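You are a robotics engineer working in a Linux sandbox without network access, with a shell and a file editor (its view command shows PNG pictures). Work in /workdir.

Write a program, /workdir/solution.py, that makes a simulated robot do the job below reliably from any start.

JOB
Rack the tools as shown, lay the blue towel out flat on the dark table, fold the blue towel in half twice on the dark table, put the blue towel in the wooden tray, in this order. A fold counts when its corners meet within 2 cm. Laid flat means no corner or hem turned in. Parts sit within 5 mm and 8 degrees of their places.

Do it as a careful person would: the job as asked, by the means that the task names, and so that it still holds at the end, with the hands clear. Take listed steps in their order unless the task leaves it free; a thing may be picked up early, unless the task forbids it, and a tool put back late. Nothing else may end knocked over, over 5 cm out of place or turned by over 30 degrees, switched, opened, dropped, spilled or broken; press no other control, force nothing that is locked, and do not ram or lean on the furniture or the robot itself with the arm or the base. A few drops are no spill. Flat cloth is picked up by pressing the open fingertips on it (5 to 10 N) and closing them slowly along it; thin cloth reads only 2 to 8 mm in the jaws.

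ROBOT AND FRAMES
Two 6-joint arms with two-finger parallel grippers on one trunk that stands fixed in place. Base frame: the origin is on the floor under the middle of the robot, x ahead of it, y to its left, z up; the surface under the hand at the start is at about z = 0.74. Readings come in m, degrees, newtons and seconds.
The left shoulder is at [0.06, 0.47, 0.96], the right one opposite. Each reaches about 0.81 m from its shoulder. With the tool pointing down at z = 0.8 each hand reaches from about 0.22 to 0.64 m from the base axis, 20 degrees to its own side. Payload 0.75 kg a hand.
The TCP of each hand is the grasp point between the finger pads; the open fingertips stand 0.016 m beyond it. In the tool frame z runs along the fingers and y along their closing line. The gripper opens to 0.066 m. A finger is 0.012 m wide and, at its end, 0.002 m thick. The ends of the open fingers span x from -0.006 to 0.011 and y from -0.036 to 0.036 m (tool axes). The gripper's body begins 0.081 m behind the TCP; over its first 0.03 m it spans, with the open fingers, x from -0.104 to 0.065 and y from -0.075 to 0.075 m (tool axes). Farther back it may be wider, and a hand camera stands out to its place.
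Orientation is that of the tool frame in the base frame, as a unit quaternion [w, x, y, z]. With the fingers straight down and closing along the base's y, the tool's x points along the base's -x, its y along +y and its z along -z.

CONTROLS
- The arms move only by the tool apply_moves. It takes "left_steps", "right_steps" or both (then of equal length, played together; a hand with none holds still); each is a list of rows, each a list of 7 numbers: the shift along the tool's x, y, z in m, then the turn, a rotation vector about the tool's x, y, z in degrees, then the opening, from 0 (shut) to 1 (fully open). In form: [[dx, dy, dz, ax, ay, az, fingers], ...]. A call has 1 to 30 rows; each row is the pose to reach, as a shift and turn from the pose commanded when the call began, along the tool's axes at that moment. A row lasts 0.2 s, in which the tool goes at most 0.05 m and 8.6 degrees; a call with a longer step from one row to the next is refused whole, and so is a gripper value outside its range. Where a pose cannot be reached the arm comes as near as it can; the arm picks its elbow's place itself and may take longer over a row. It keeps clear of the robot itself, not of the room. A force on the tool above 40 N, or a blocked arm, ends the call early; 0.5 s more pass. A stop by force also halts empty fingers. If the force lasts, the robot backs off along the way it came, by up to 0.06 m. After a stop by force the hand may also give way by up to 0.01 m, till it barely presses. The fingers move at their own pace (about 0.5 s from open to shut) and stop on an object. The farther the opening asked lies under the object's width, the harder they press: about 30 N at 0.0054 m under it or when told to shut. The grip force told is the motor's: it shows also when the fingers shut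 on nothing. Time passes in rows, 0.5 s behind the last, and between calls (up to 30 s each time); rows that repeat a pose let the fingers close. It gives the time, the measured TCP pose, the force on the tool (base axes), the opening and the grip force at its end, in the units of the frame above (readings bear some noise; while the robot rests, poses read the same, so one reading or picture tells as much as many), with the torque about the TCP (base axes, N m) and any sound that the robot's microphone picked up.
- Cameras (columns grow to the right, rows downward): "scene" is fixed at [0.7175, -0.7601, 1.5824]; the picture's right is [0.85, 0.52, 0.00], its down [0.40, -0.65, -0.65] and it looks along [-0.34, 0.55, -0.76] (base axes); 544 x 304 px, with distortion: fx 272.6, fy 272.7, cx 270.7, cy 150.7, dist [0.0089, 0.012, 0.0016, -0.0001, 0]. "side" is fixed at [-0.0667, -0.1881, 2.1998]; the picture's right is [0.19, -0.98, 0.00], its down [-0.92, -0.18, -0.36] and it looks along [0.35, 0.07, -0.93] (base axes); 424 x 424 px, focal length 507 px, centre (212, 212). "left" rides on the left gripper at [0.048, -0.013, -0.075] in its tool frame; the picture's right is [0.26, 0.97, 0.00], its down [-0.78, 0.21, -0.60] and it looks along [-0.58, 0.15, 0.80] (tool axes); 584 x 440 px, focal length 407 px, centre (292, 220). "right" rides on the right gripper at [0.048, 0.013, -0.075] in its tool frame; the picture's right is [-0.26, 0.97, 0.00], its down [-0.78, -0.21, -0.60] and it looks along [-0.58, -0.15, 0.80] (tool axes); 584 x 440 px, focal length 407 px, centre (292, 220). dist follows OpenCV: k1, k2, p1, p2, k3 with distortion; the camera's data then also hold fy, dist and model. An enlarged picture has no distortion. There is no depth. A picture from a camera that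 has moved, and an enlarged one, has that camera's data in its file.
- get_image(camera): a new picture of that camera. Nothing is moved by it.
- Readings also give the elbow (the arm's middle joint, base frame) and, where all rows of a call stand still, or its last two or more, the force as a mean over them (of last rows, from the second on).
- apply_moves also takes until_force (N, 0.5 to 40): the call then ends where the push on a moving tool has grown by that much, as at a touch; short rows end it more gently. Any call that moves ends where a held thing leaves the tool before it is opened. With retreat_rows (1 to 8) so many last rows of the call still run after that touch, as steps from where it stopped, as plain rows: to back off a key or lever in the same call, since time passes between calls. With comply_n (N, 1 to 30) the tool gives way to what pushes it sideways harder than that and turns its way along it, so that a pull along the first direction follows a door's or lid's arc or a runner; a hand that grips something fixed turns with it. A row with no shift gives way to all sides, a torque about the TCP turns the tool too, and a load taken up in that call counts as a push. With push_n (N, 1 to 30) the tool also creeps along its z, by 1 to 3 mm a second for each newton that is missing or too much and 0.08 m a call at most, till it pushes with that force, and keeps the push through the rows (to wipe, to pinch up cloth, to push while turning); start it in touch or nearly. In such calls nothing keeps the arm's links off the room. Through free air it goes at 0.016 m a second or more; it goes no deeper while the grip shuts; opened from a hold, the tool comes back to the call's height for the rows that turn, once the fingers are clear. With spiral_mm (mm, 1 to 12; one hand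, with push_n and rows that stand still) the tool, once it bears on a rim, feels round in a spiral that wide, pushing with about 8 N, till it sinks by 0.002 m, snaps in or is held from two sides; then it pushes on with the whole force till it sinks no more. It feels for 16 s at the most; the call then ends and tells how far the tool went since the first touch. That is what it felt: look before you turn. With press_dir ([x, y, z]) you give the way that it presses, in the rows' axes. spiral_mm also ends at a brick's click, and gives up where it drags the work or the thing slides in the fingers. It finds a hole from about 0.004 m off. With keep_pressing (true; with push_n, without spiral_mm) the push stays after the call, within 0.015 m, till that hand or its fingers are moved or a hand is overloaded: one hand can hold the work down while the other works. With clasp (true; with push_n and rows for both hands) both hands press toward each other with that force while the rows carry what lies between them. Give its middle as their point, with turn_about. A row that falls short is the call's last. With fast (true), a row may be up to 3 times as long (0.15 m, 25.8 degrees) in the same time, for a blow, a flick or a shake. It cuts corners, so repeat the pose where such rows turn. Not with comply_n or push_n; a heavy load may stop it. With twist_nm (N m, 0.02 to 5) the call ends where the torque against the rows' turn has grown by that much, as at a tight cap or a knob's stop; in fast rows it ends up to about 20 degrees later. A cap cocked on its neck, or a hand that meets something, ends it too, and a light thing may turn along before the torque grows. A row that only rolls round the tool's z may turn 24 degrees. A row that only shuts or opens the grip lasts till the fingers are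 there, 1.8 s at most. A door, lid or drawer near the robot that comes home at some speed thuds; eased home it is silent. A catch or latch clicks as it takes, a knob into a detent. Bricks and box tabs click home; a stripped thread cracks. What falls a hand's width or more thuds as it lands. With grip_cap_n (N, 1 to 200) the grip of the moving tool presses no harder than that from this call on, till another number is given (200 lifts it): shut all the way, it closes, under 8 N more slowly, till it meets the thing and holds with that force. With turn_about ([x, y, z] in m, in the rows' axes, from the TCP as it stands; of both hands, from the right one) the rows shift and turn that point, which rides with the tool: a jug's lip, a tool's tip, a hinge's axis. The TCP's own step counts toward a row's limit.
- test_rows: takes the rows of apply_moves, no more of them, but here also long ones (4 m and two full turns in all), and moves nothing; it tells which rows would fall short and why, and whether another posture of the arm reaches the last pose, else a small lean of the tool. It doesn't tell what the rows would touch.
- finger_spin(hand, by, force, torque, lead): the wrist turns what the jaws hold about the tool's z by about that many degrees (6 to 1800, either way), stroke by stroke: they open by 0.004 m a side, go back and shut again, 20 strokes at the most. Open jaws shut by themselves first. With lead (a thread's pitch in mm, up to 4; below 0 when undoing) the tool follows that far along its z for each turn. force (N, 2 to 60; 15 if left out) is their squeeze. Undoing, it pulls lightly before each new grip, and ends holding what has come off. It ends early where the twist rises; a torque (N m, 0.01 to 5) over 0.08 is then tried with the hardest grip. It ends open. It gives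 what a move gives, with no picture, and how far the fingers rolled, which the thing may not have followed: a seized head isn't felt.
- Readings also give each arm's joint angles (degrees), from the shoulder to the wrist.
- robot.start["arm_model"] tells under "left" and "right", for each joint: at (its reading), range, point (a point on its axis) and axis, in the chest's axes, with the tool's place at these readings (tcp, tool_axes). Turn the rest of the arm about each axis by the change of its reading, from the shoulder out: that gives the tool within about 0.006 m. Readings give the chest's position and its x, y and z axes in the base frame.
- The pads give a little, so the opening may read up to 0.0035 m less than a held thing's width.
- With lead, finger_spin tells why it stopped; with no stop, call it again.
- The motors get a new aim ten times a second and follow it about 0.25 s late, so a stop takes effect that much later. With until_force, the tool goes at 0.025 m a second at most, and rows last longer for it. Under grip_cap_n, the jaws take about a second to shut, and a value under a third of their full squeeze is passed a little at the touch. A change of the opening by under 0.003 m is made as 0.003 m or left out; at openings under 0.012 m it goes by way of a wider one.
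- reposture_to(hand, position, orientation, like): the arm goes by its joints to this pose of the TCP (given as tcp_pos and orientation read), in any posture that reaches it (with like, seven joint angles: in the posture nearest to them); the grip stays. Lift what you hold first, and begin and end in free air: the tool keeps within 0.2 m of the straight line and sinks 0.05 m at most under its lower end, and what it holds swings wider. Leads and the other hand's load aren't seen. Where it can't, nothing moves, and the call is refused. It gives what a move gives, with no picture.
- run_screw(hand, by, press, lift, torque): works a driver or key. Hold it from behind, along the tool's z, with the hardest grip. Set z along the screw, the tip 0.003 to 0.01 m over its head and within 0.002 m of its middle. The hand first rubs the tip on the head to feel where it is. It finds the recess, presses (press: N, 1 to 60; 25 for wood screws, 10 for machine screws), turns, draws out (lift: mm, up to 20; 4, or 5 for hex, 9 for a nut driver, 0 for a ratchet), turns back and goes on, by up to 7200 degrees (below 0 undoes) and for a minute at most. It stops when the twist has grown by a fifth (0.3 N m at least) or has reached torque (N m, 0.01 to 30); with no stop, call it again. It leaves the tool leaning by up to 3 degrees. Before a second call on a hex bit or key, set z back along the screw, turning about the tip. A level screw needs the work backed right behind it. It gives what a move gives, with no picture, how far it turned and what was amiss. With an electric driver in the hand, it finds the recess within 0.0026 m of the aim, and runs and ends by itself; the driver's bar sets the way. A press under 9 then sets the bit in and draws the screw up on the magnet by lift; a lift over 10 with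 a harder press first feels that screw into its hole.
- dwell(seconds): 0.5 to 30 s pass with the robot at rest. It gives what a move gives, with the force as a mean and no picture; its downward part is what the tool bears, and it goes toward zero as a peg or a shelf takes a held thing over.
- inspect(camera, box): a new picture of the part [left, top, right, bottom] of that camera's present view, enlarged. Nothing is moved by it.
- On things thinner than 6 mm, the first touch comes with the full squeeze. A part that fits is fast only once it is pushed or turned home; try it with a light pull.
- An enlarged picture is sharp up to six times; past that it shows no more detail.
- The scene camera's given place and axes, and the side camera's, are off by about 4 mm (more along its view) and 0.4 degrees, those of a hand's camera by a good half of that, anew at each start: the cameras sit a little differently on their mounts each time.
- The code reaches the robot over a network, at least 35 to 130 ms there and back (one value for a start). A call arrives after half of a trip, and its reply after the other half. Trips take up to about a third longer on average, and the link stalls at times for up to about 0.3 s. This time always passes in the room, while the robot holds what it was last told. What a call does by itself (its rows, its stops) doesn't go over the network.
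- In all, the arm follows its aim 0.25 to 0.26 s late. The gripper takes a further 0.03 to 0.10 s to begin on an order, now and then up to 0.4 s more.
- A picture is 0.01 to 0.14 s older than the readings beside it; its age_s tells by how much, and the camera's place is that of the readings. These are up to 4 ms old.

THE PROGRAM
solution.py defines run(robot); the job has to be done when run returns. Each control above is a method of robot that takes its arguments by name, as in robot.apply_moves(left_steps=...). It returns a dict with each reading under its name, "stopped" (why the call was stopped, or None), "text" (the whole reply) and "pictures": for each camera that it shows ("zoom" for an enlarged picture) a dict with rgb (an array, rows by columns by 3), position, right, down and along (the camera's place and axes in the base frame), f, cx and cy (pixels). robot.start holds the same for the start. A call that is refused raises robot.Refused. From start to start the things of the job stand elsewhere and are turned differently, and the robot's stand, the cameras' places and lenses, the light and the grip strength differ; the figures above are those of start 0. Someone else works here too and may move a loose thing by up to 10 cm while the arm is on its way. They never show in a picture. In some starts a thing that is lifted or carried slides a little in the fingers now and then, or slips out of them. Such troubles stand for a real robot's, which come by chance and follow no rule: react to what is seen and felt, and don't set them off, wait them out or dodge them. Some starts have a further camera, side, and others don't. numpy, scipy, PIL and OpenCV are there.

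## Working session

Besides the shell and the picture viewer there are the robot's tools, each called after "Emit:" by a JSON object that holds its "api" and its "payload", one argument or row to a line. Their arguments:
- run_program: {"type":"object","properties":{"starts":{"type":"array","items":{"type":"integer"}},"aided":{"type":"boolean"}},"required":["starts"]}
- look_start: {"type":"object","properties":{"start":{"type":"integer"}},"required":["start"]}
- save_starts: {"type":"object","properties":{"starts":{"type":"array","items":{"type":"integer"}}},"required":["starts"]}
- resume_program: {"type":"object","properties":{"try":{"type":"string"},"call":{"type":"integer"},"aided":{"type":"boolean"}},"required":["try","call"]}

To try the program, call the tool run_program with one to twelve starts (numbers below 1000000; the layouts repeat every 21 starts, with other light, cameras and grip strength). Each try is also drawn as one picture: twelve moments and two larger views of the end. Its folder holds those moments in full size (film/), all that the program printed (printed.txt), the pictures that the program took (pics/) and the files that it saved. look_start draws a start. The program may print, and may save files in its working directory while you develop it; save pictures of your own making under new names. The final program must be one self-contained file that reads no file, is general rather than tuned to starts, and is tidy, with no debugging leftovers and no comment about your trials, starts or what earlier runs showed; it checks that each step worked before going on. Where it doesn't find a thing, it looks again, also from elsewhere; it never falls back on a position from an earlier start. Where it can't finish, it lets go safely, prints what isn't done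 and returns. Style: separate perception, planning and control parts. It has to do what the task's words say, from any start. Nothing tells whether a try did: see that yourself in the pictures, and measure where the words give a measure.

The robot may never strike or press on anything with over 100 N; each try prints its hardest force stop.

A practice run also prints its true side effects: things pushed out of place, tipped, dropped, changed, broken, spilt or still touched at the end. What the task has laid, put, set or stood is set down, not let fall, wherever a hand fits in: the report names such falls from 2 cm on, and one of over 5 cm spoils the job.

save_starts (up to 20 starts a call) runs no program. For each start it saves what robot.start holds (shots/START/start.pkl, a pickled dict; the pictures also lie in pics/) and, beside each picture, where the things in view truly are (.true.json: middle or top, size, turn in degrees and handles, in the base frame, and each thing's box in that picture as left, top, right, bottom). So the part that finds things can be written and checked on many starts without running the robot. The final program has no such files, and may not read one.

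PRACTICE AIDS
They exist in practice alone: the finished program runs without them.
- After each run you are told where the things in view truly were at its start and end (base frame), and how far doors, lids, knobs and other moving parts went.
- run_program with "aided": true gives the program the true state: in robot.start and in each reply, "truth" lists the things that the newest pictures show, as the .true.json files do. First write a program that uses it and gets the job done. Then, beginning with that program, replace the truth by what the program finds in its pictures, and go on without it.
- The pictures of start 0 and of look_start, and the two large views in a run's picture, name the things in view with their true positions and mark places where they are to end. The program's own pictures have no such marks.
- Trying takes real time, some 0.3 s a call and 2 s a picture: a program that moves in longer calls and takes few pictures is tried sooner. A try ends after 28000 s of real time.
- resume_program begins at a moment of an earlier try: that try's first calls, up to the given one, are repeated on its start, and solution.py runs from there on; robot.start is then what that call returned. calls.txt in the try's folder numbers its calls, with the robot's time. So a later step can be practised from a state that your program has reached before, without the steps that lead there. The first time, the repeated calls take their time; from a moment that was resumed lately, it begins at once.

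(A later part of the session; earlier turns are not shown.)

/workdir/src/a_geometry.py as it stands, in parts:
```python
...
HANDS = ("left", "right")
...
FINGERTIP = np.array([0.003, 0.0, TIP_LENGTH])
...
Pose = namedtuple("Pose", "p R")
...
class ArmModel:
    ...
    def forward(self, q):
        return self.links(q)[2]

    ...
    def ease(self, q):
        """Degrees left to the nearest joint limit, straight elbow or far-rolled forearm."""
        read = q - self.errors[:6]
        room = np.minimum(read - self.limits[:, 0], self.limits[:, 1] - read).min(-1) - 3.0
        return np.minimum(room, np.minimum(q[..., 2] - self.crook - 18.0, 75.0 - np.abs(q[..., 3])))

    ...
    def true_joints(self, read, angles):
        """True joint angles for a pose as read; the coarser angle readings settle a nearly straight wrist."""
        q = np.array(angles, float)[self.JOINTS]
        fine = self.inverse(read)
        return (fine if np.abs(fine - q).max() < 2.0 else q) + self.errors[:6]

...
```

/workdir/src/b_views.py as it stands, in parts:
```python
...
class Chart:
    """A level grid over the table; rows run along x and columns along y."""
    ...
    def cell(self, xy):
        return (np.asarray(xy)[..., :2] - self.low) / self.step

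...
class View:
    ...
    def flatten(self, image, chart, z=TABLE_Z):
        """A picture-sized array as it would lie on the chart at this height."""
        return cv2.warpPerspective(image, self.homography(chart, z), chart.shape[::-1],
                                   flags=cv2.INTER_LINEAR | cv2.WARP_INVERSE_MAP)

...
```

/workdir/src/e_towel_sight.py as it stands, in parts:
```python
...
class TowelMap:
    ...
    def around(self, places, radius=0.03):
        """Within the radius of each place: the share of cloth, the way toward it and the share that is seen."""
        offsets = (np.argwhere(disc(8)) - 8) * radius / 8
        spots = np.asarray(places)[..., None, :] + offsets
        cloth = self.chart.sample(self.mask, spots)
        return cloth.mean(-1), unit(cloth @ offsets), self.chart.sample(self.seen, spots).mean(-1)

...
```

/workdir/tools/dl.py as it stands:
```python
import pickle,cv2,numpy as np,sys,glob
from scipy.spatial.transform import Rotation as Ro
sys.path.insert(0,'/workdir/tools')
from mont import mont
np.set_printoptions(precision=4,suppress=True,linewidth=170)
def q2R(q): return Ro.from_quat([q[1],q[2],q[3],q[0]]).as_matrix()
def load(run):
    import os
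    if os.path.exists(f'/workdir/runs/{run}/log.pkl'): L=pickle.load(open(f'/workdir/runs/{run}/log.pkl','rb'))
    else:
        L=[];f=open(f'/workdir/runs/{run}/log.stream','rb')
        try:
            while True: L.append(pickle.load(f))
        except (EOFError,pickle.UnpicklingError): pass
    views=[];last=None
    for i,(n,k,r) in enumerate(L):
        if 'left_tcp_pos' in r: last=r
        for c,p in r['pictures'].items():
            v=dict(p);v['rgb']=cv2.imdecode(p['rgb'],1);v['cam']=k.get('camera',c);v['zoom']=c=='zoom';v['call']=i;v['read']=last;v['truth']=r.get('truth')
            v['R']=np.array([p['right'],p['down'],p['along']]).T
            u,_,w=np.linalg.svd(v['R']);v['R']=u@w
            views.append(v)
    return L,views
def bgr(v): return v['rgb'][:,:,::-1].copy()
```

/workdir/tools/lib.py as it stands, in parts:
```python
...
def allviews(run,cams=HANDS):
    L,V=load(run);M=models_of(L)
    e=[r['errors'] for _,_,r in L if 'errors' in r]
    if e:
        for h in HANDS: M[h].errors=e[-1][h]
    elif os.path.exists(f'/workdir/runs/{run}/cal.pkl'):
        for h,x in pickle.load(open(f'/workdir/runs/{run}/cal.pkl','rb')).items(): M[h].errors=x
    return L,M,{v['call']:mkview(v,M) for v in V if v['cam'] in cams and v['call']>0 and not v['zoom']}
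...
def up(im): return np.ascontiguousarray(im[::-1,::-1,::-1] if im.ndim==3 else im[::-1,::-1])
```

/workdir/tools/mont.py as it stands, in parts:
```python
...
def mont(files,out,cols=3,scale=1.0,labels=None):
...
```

```bash
cd /workdir && cat tools/sh.py tools/maps.py tools/fin.py tools/top.py | head -80; grep -n get_image runs/016_start35/calls.txt | sed -n 1,60p | cut -c1-50 | tr '\n' ' '
```

```text
import sys
from lib import *
# usage: sh.py cols scale run:calls,... ...
cols=int(sys.argv[1]);sc=float(sys.argv[2]);ims=[];lab=[]
for a in sys.argv[3:]:
    run,calls=a.split(':');L,M,V=allviews(run,('left','right','scene','side'));S=[]
    for c in calls.split(','):
        if '-' in c: a,b=c.split('-');S+=range(int(a),int(b or 9999)+1)
        else: S.append(int(c))
    for c in S:
        if c not in V: continue
        v=V[c];im=v.rgb.copy();t=tr(v,'blue towel');hand=v.cam in HANDS
        im=up(im) if hand else im[:,:,::-1].copy()
        if t and not os.environ.get('NOT'):
            for k,p in enumerate(t['own_corners']):
                q,d=v.project(np.array(p))
                if d<=0.01: continue
                q=np.array(v.size)-1-q if hand else q;q=tuple(int(x) for x in q);cv2.circle(im,q,4,(0,0,255),1);cv2.putText(im,str(k),(q[0]+5,q[1]),0,.5,(0,0,255),1)
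        ims.append(im);lab.append(f"{run.split('start')[1]}:{c} {v.cam}")
mont(ims,'/workdir/view/a.png',cols,sc,lab)
from lib import *
import re
note=lambda *a:0
def maps(run):
    """(label, views) of each map taken in a run"""
    L,M,V=allviews(run);out=[]
    for line in open(f'/workdir/runs/{run}/o.txt'):
        m=re.match(r'\[(\d+) \d+s\] (MAP|area)',line)
        if not m: continue
        c=int(m.group(1));vs=[]
        for k in range(c,0,-1):
            if k in V and V[k].pose.p[2]>.98: vs.insert(0,V[k])
            elif k in V or L[k][0]=='get_image' or any(s[-1][6]<.99 and k<c and L[k-1][0]!='get_image' and k+1 not in V and False for s in []) : break
            elif vs and not (k+1 in V or k+2 in V or k+3 in V): break
        if vs: out.append((f"{run.split('start')[1]}:{c}",vs))
    return out
import sys
from lib import *
# crops round the fingertips: fin.py cols scale run[:calls] ...
cols=int(sys.argv[1]);sc=float(sys.argv[2]);ims=[];lab=[]
for a in sys.argv[3:]:
    run,_,calls=a.partition(':');L,M,V=allviews(run);S=[]
    for c in (calls or '0-').split(','):
        if '-' in c: a,b=c.split('-');S+=range(int(a),int(b or 9999)+1)
        else: S.append(int(c))
    for c in S:
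        if c not in V: continue
        v=V[c];im=v.rgb[:,:,::-1].copy();t=tr(v,'blue towel')
        for k,p in enumerate(t['own_corners'] if t else []):
            q,d=v.project(np.array(p))
            if d>0.01: cv2.circle(im,tuple(int(x) for x in q),4,(0,0,255),1)
        q,_=v.project(v.tool.p+v.tool.R@FINGERTIP);ang=15 if v.cam=='left' else -15
        A=cv2.getRotationMatrix2D(tuple(q),180-ang,1.);W,H=400,300;A[:,2]+=np.array([W/2,H*.55])-q
        ims.append(cv2.warpAffine(im,A,(W,H)));lab.append(f"{c} {v.cam[0]}")
mont(ims,'/workdir/view/a.png',cols,sc,lab)
import sys
from lib import *
# top.py cols step radius run:calls
cols=int(sys.argv[1]);step=float(sys.argv[2]);rad=float(sys.argv[3]);ims=[];lab=[]
for a in sys.argv[4:]:
    run,calls=a.split(':');L,M,V=allviews(run)
    for g in calls.split(','):
        if '-' in g: a,b=g.split('-');vs=[V[c] for c in range(int(a),int(b or 9999)+1) if c in V]
        else: vs=[V[int(c)] for c in g.split('+')]
        t=[tr(v,'blue towel') for v in vs if tr(v,'blue towel')];t=t[-1] if t else None
        ch=Chart.around(t['centre'] if t else TowelMap(vs).centre,rad,step);P=ch.places();best=np.zeros(ch.shape);im=np.zeros(ch.shape+(3,),np.uint8)
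        for k,v in enumerate(vs):
            w=v.coverage(ch,.742,.4)*(1-.1*k);m=w>best;im[m]=v.flatten(v.rgb,ch,.742)[m];best=np.maximum(best,w)
        im=up(im)
        for k,p in enumerate(t['own_corners'] if t else []):
            q=tuple(int(x) for x in (np.array(ch.shape)-1-ch.cell(np.array(p)))[::-1]);cv2.circle(im,q,3,(0,0,255),1);cv2.putText(im,f'{k}:{(p[2]-.74)*1e3:.0f}',(q[0]+5,q[1]),0,.4,(0,0,255),1)
        ims.append(im);lab.append(f"{run.split('start')[1]}:{g}")
mont(ims,'/workdir/view/a.png',cols,1,lab)
2:2 3.8 s get_image 4:4 7.0 s get_image 7:7 12.8 s get_image 14:14 23.8 s get_image 21:21 39.7 s get_image 23:23 42.8 s get_image 25:25 46.2 s get_image 34:34 62.7 s get_image 39:39 71.3 s get_image 44:44 78.1 s get_image 46:46 81.3 s get_image 55:55 96.5 s get_image 60:60 104.5 s get_image 69:69 119.1 s get_image 71:71 122.9 s get_image 73:73 127.2 s get_image 75:75 130.3 s get_image 77:77 134.1 s get_image 78:78 134.2 s get_image 87:87 149.9 s get_image 92:92 158.6 s get_image 101:101 172.1 s get_image 104:104 177.3 s get_image 106:106 182.2 s get_image 109:109 190.9 s get_image 111:111 194.2 s get_image 113:113 198.6 s get_image 114:114 198.7 s get_image 122:122 210.2 s get_image 133:133 227.4 s get_image 135:135 230.2 s get_image 138:138 237.8 s get_image 145:145 248.8 s get_image 153:153 271.5 s get_image 159:159 283.8 s get_image 166:166 295.0 s get_image 
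```

```bash
cd /workdir/tools && python3 top.py 4 0.0013 0.26 016_start35:69-75,101-111 016_start47:130-140 016_start26:66-74 016_start25:120-128 016_start5:120-128 016_start4:44-54 016_start14:35-43
```

```text
(no output)
```

View /workdir/view/a.png

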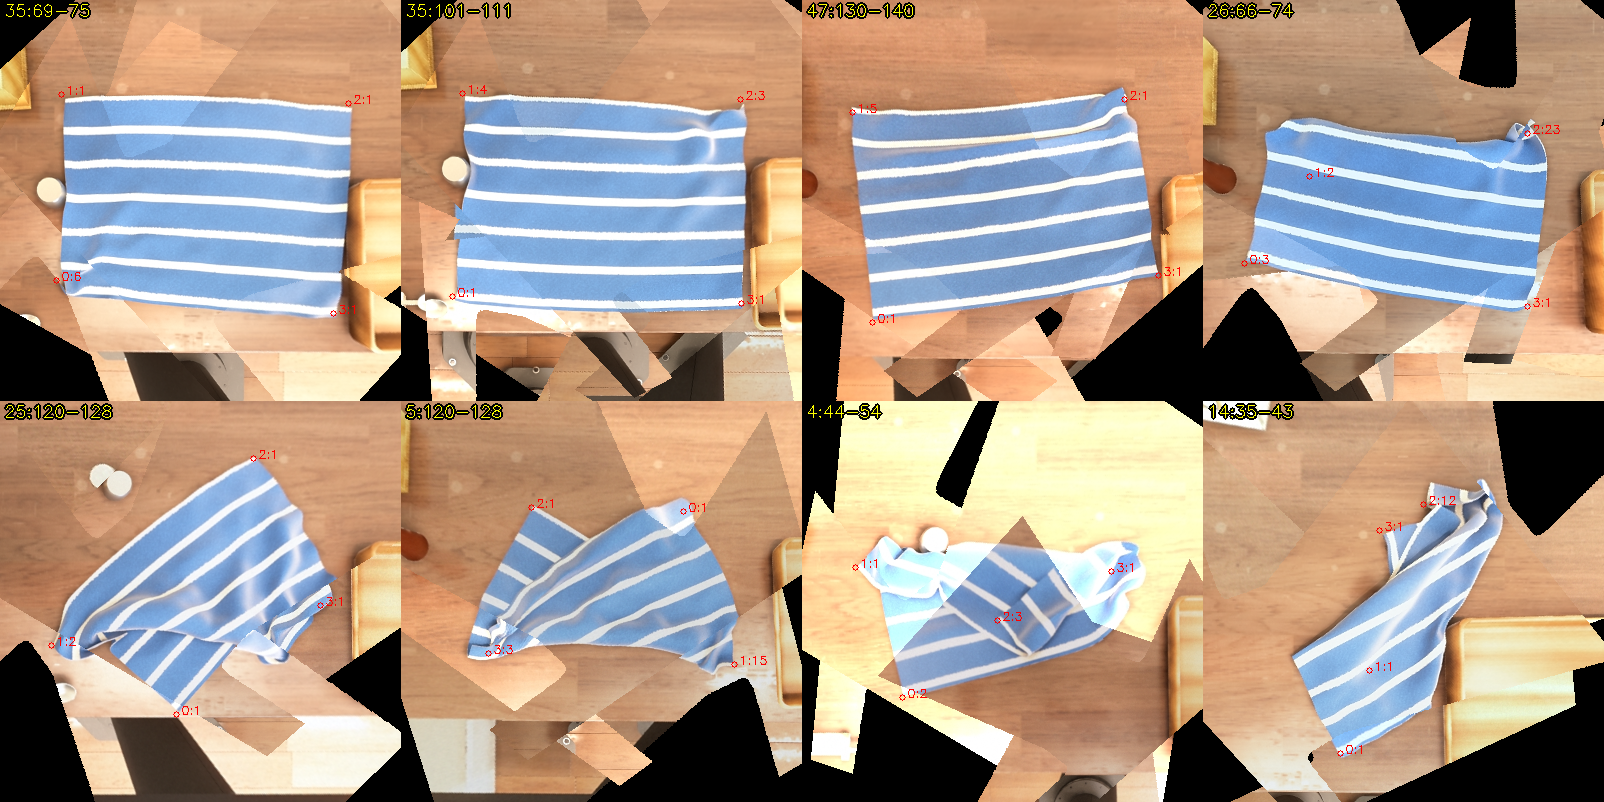

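```bash
cd /workdir/tools && python3 - <<'E'
from lib import *
ims=[];lab=[]
for run,cs in (('016_start5',(112,90,31)),('016_start25',(114,135,156)),('016_start14',(29,)),('016_start4',(124,141,158)),('016_start56',(71,134)),('016_start35',(50,118)),('016_start47',(112,))):
    L,M,V=allviews(run)
    for c in cs:
        r=L[c][2];r2=L[c+1][2]
        for h in HANDS:
            if h+'_steps' not in L[c][1]: continue
            k=max(k for k in V if k<c and V[k].cam==h);v=V[k]
            def tool(r):
                w,x,y,z=r[h+'_orientation'];rd=Pose(np.array(r[h+'_tcp_pos']),Rotation.from_quat([x,y,z,w]).as_matrix());return M[h].forward(M[h].true_joints(rd,r[h+'_joint angles']))
            t=tool(r);t2=tool(r2);ctr=t.p+t.R@FINGERTIP
            ch=Chart.around(ctr,.07,.0005);im=up(v.flatten(v.rgb,ch,.742))
            px=lambda p:tuple(int(x) for x in (np.array(ch.shape)-1-ch.cell(p))[::-1])
            for s in(-1,1): cv2.line(im,px(t.p+t.R@[-.003,s*.02,.016]),px(t.p+t.R@[.009,s*.02,.016]),(0,0,255),2)
            cv2.line(im,px(t2.p+t2.R@[-.003,0,.016]),px(t2.p+t2.R@[.009,0,.016]),(0,200,0),2)
            ims.append(im);lab.append(f"{run[9:]}:{c}{h[0]} w{r2[h+'_gripper_width']*1e3:.1f} t{np.degrees(np.arccos(-t.R[2,2])):.0f} l{np.degrees(np.arcsin(t.R[2,1])):.0f},{np.degrees(np.arcsin(t2.R[2,1])):.0f}")
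mont(ims,'/workdir/view/a.png',6,1,lab)
E
```

```text
(no output)
```

View /workdir/view/a.png

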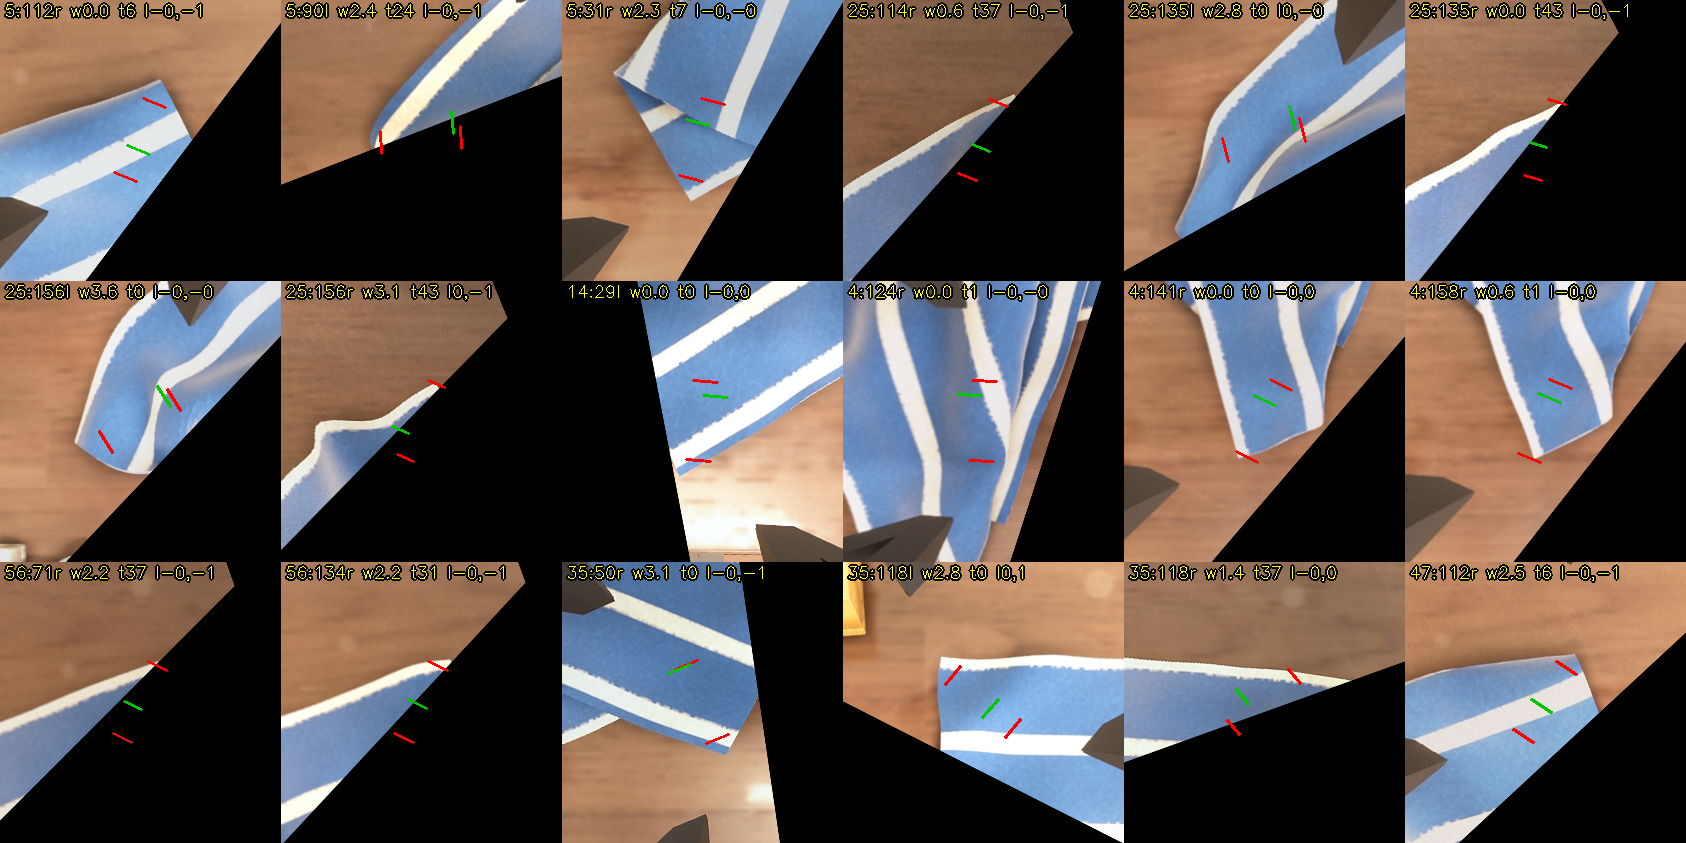

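```bash
cd /workdir/tools && python3 - <<'E'
from lib import *
np.set_printoptions(precision=2,suppress=True,linewidth=200)
for run in ('016_start26','016_start14','016_start47'):
    L,M,V=allviews(run)
    for c in range(len(L)-5,len(L)):
        n,k,r=L[c]
        if n=='get_image': continue
        print(run,c,n,[h for h in HANDS if h+'_steps' in k or k.get('hand')==h],*[(np.array(r[h+'_joint angles'])[[0,1,3,4,5,6]],np.array(r[h+'_tcp_pos']),M[h].ease(np.array(r[h+'_joint angles'])[[0,1,3,4,5,6]]+M[h].errors[:6]).round()) for h in HANDS])
print(M['left'].limits)
E
```

```text
016_start26 108 apply_moves ['left', 'right'] (array([44.8, 38.9, 87.4,  0.5, 56.7, 82.2]), array([0.39, 0.14, 0.78]), np.float64(28.0)) (array([52.4, 33.6, 97.6, -3.3, 49.8, 77.4]), array([ 0.33, -0.13,  0.78]), np.float64(33.0))
016_start26 109 apply_moves ['left', 'right'] (array([ 44.9,  27. ,  51.4,   0.6, 104.5,  82.5]), array([0.39, 0.13, 1.06]), np.float64(18.0)) (array([52.4, 18. , 65.9, -3.5, 97. , 77.3]), array([ 0.34, -0.13,  1.06]), np.float64(26.0))
016_start26 111 apply_moves ['left'] (array([ 44.9,  26.9,  51.4,   0.6, 104.5,  82.5]), array([0.39, 0.13, 1.06]), np.float64(18.0)) (array([52.4, 17.9, 65.8, -3.5, 97.1, 77.3]), array([ 0.34, -0.13,  1.06]), np.float64(26.0))
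016_start26 112 apply_moves ['left'] (array([ 44.6,  32.5,  23.9,   0.8, 125.8,  81.9]), array([0.38, 0.15, 1.15]), np.float64(-5.0)) (array([52.3, 17.9, 65.7, -3.5, 97.2, 77.3]), array([ 0.34, -0.13,  1.06]), np.float64(26.0))
016_start14 52 apply_moves ['right'] (array([ 24. , -11.9, 104.9,  -2.5,  78.1,   2.6]), array([0.36, 0.34, 1.05]), np.float64(45.0)) (array([62.4, 44.1, 65.1, -3.7, 65.2, -8.2]), array([0.33, 0.02, 0.84]), np.float64(23.0))
016_start14 54 apply_moves ['right'] (array([ 24. , -11.9, 104.8,  -2.5,  78.1,   2.6]), array([0.36, 0.34, 1.05]), np.float64(45.0)) (array([  78.2,   31.5,   40.6,   -4.3,   41.1, -154.4]), array([0.21, 0.19, 1.2 ]), np.float64(12.0))
016_start14 55 apply_moves ['right'] (array([ 24. , -11.9, 104.8,  -2.5,  78.1,   2.6]), array([0.36, 0.34, 1.05]), np.float64(45.0)) (array([  78.3,   31.5,   40.6,   -4.3,   40.6, -154.6]), array([0.21, 0.19, 1.2 ]), np.float64(12.0))
016_start14 56 apply_moves ['right'] (array([ 24. , -11.9, 104.8,  -2.5,  78.2,   2.6]), array([0.36, 0.34, 1.05]), np.float64(45.0)) (array([  78.6,   35.7,   19.7,   -4.6,   58.3, -154.2]), array([0.2 , 0.17, 1.26]), np.float64(-8.0))
016_start47 149 apply_moves ['left', 'right'] (array([ 53.6,  38.9,  87.7,   0.3,  57.1, -71.6]), array([0.33, 0.1 , 0.78]), np.float64(28.0)) (array([ 51.5,  29.5, 108.7, -37.7,  44.6, 106.8]), array([ 0.38, -0.2 ,  0.79]), np.float64(38.0))
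016_start47 150 apply_moves ['left', 'right'] (array([ 54.2,  27.7,  49.3,   0.3, 105.4, -71.1]), array([0.34, 0.08, 1.07]), np.float64(18.0)) (array([40. , 14.1, 71.1, -3.6, 95.6, 70. ]), array([ 0.4 , -0.21,  1.06]), np.float64(27.0))
016_start47 152 apply_moves ['left'] (array([ 54.2,  27.7,  48.6,   0.4, 105.9, -71.1]), array([0.34, 0.08, 1.07]), np.float64(17.0)) (array([40. , 14. , 71. , -3.5, 95.7, 70. ]), array([ 0.39, -0.2 ,  1.06]), np.float64(27.0))
016_start47 153 apply_moves ['left'] (array([ 54.2,  34.6,  21.7,   0.4, 125.9, -71. ]), array([0.33, 0.1 , 1.14]), np.float64(-8.0)) (array([40. , 14. , 70.9, -3.5, 95.8, 70. ]), array([ 0.4 , -0.21,  1.06]), np.float64(27.0))
[[-175.  175.]
 [-104.   70.]
 [   2.  178.]
 [-175.  175.]
 [-105.  126.]
 [-175.  175.]]
```

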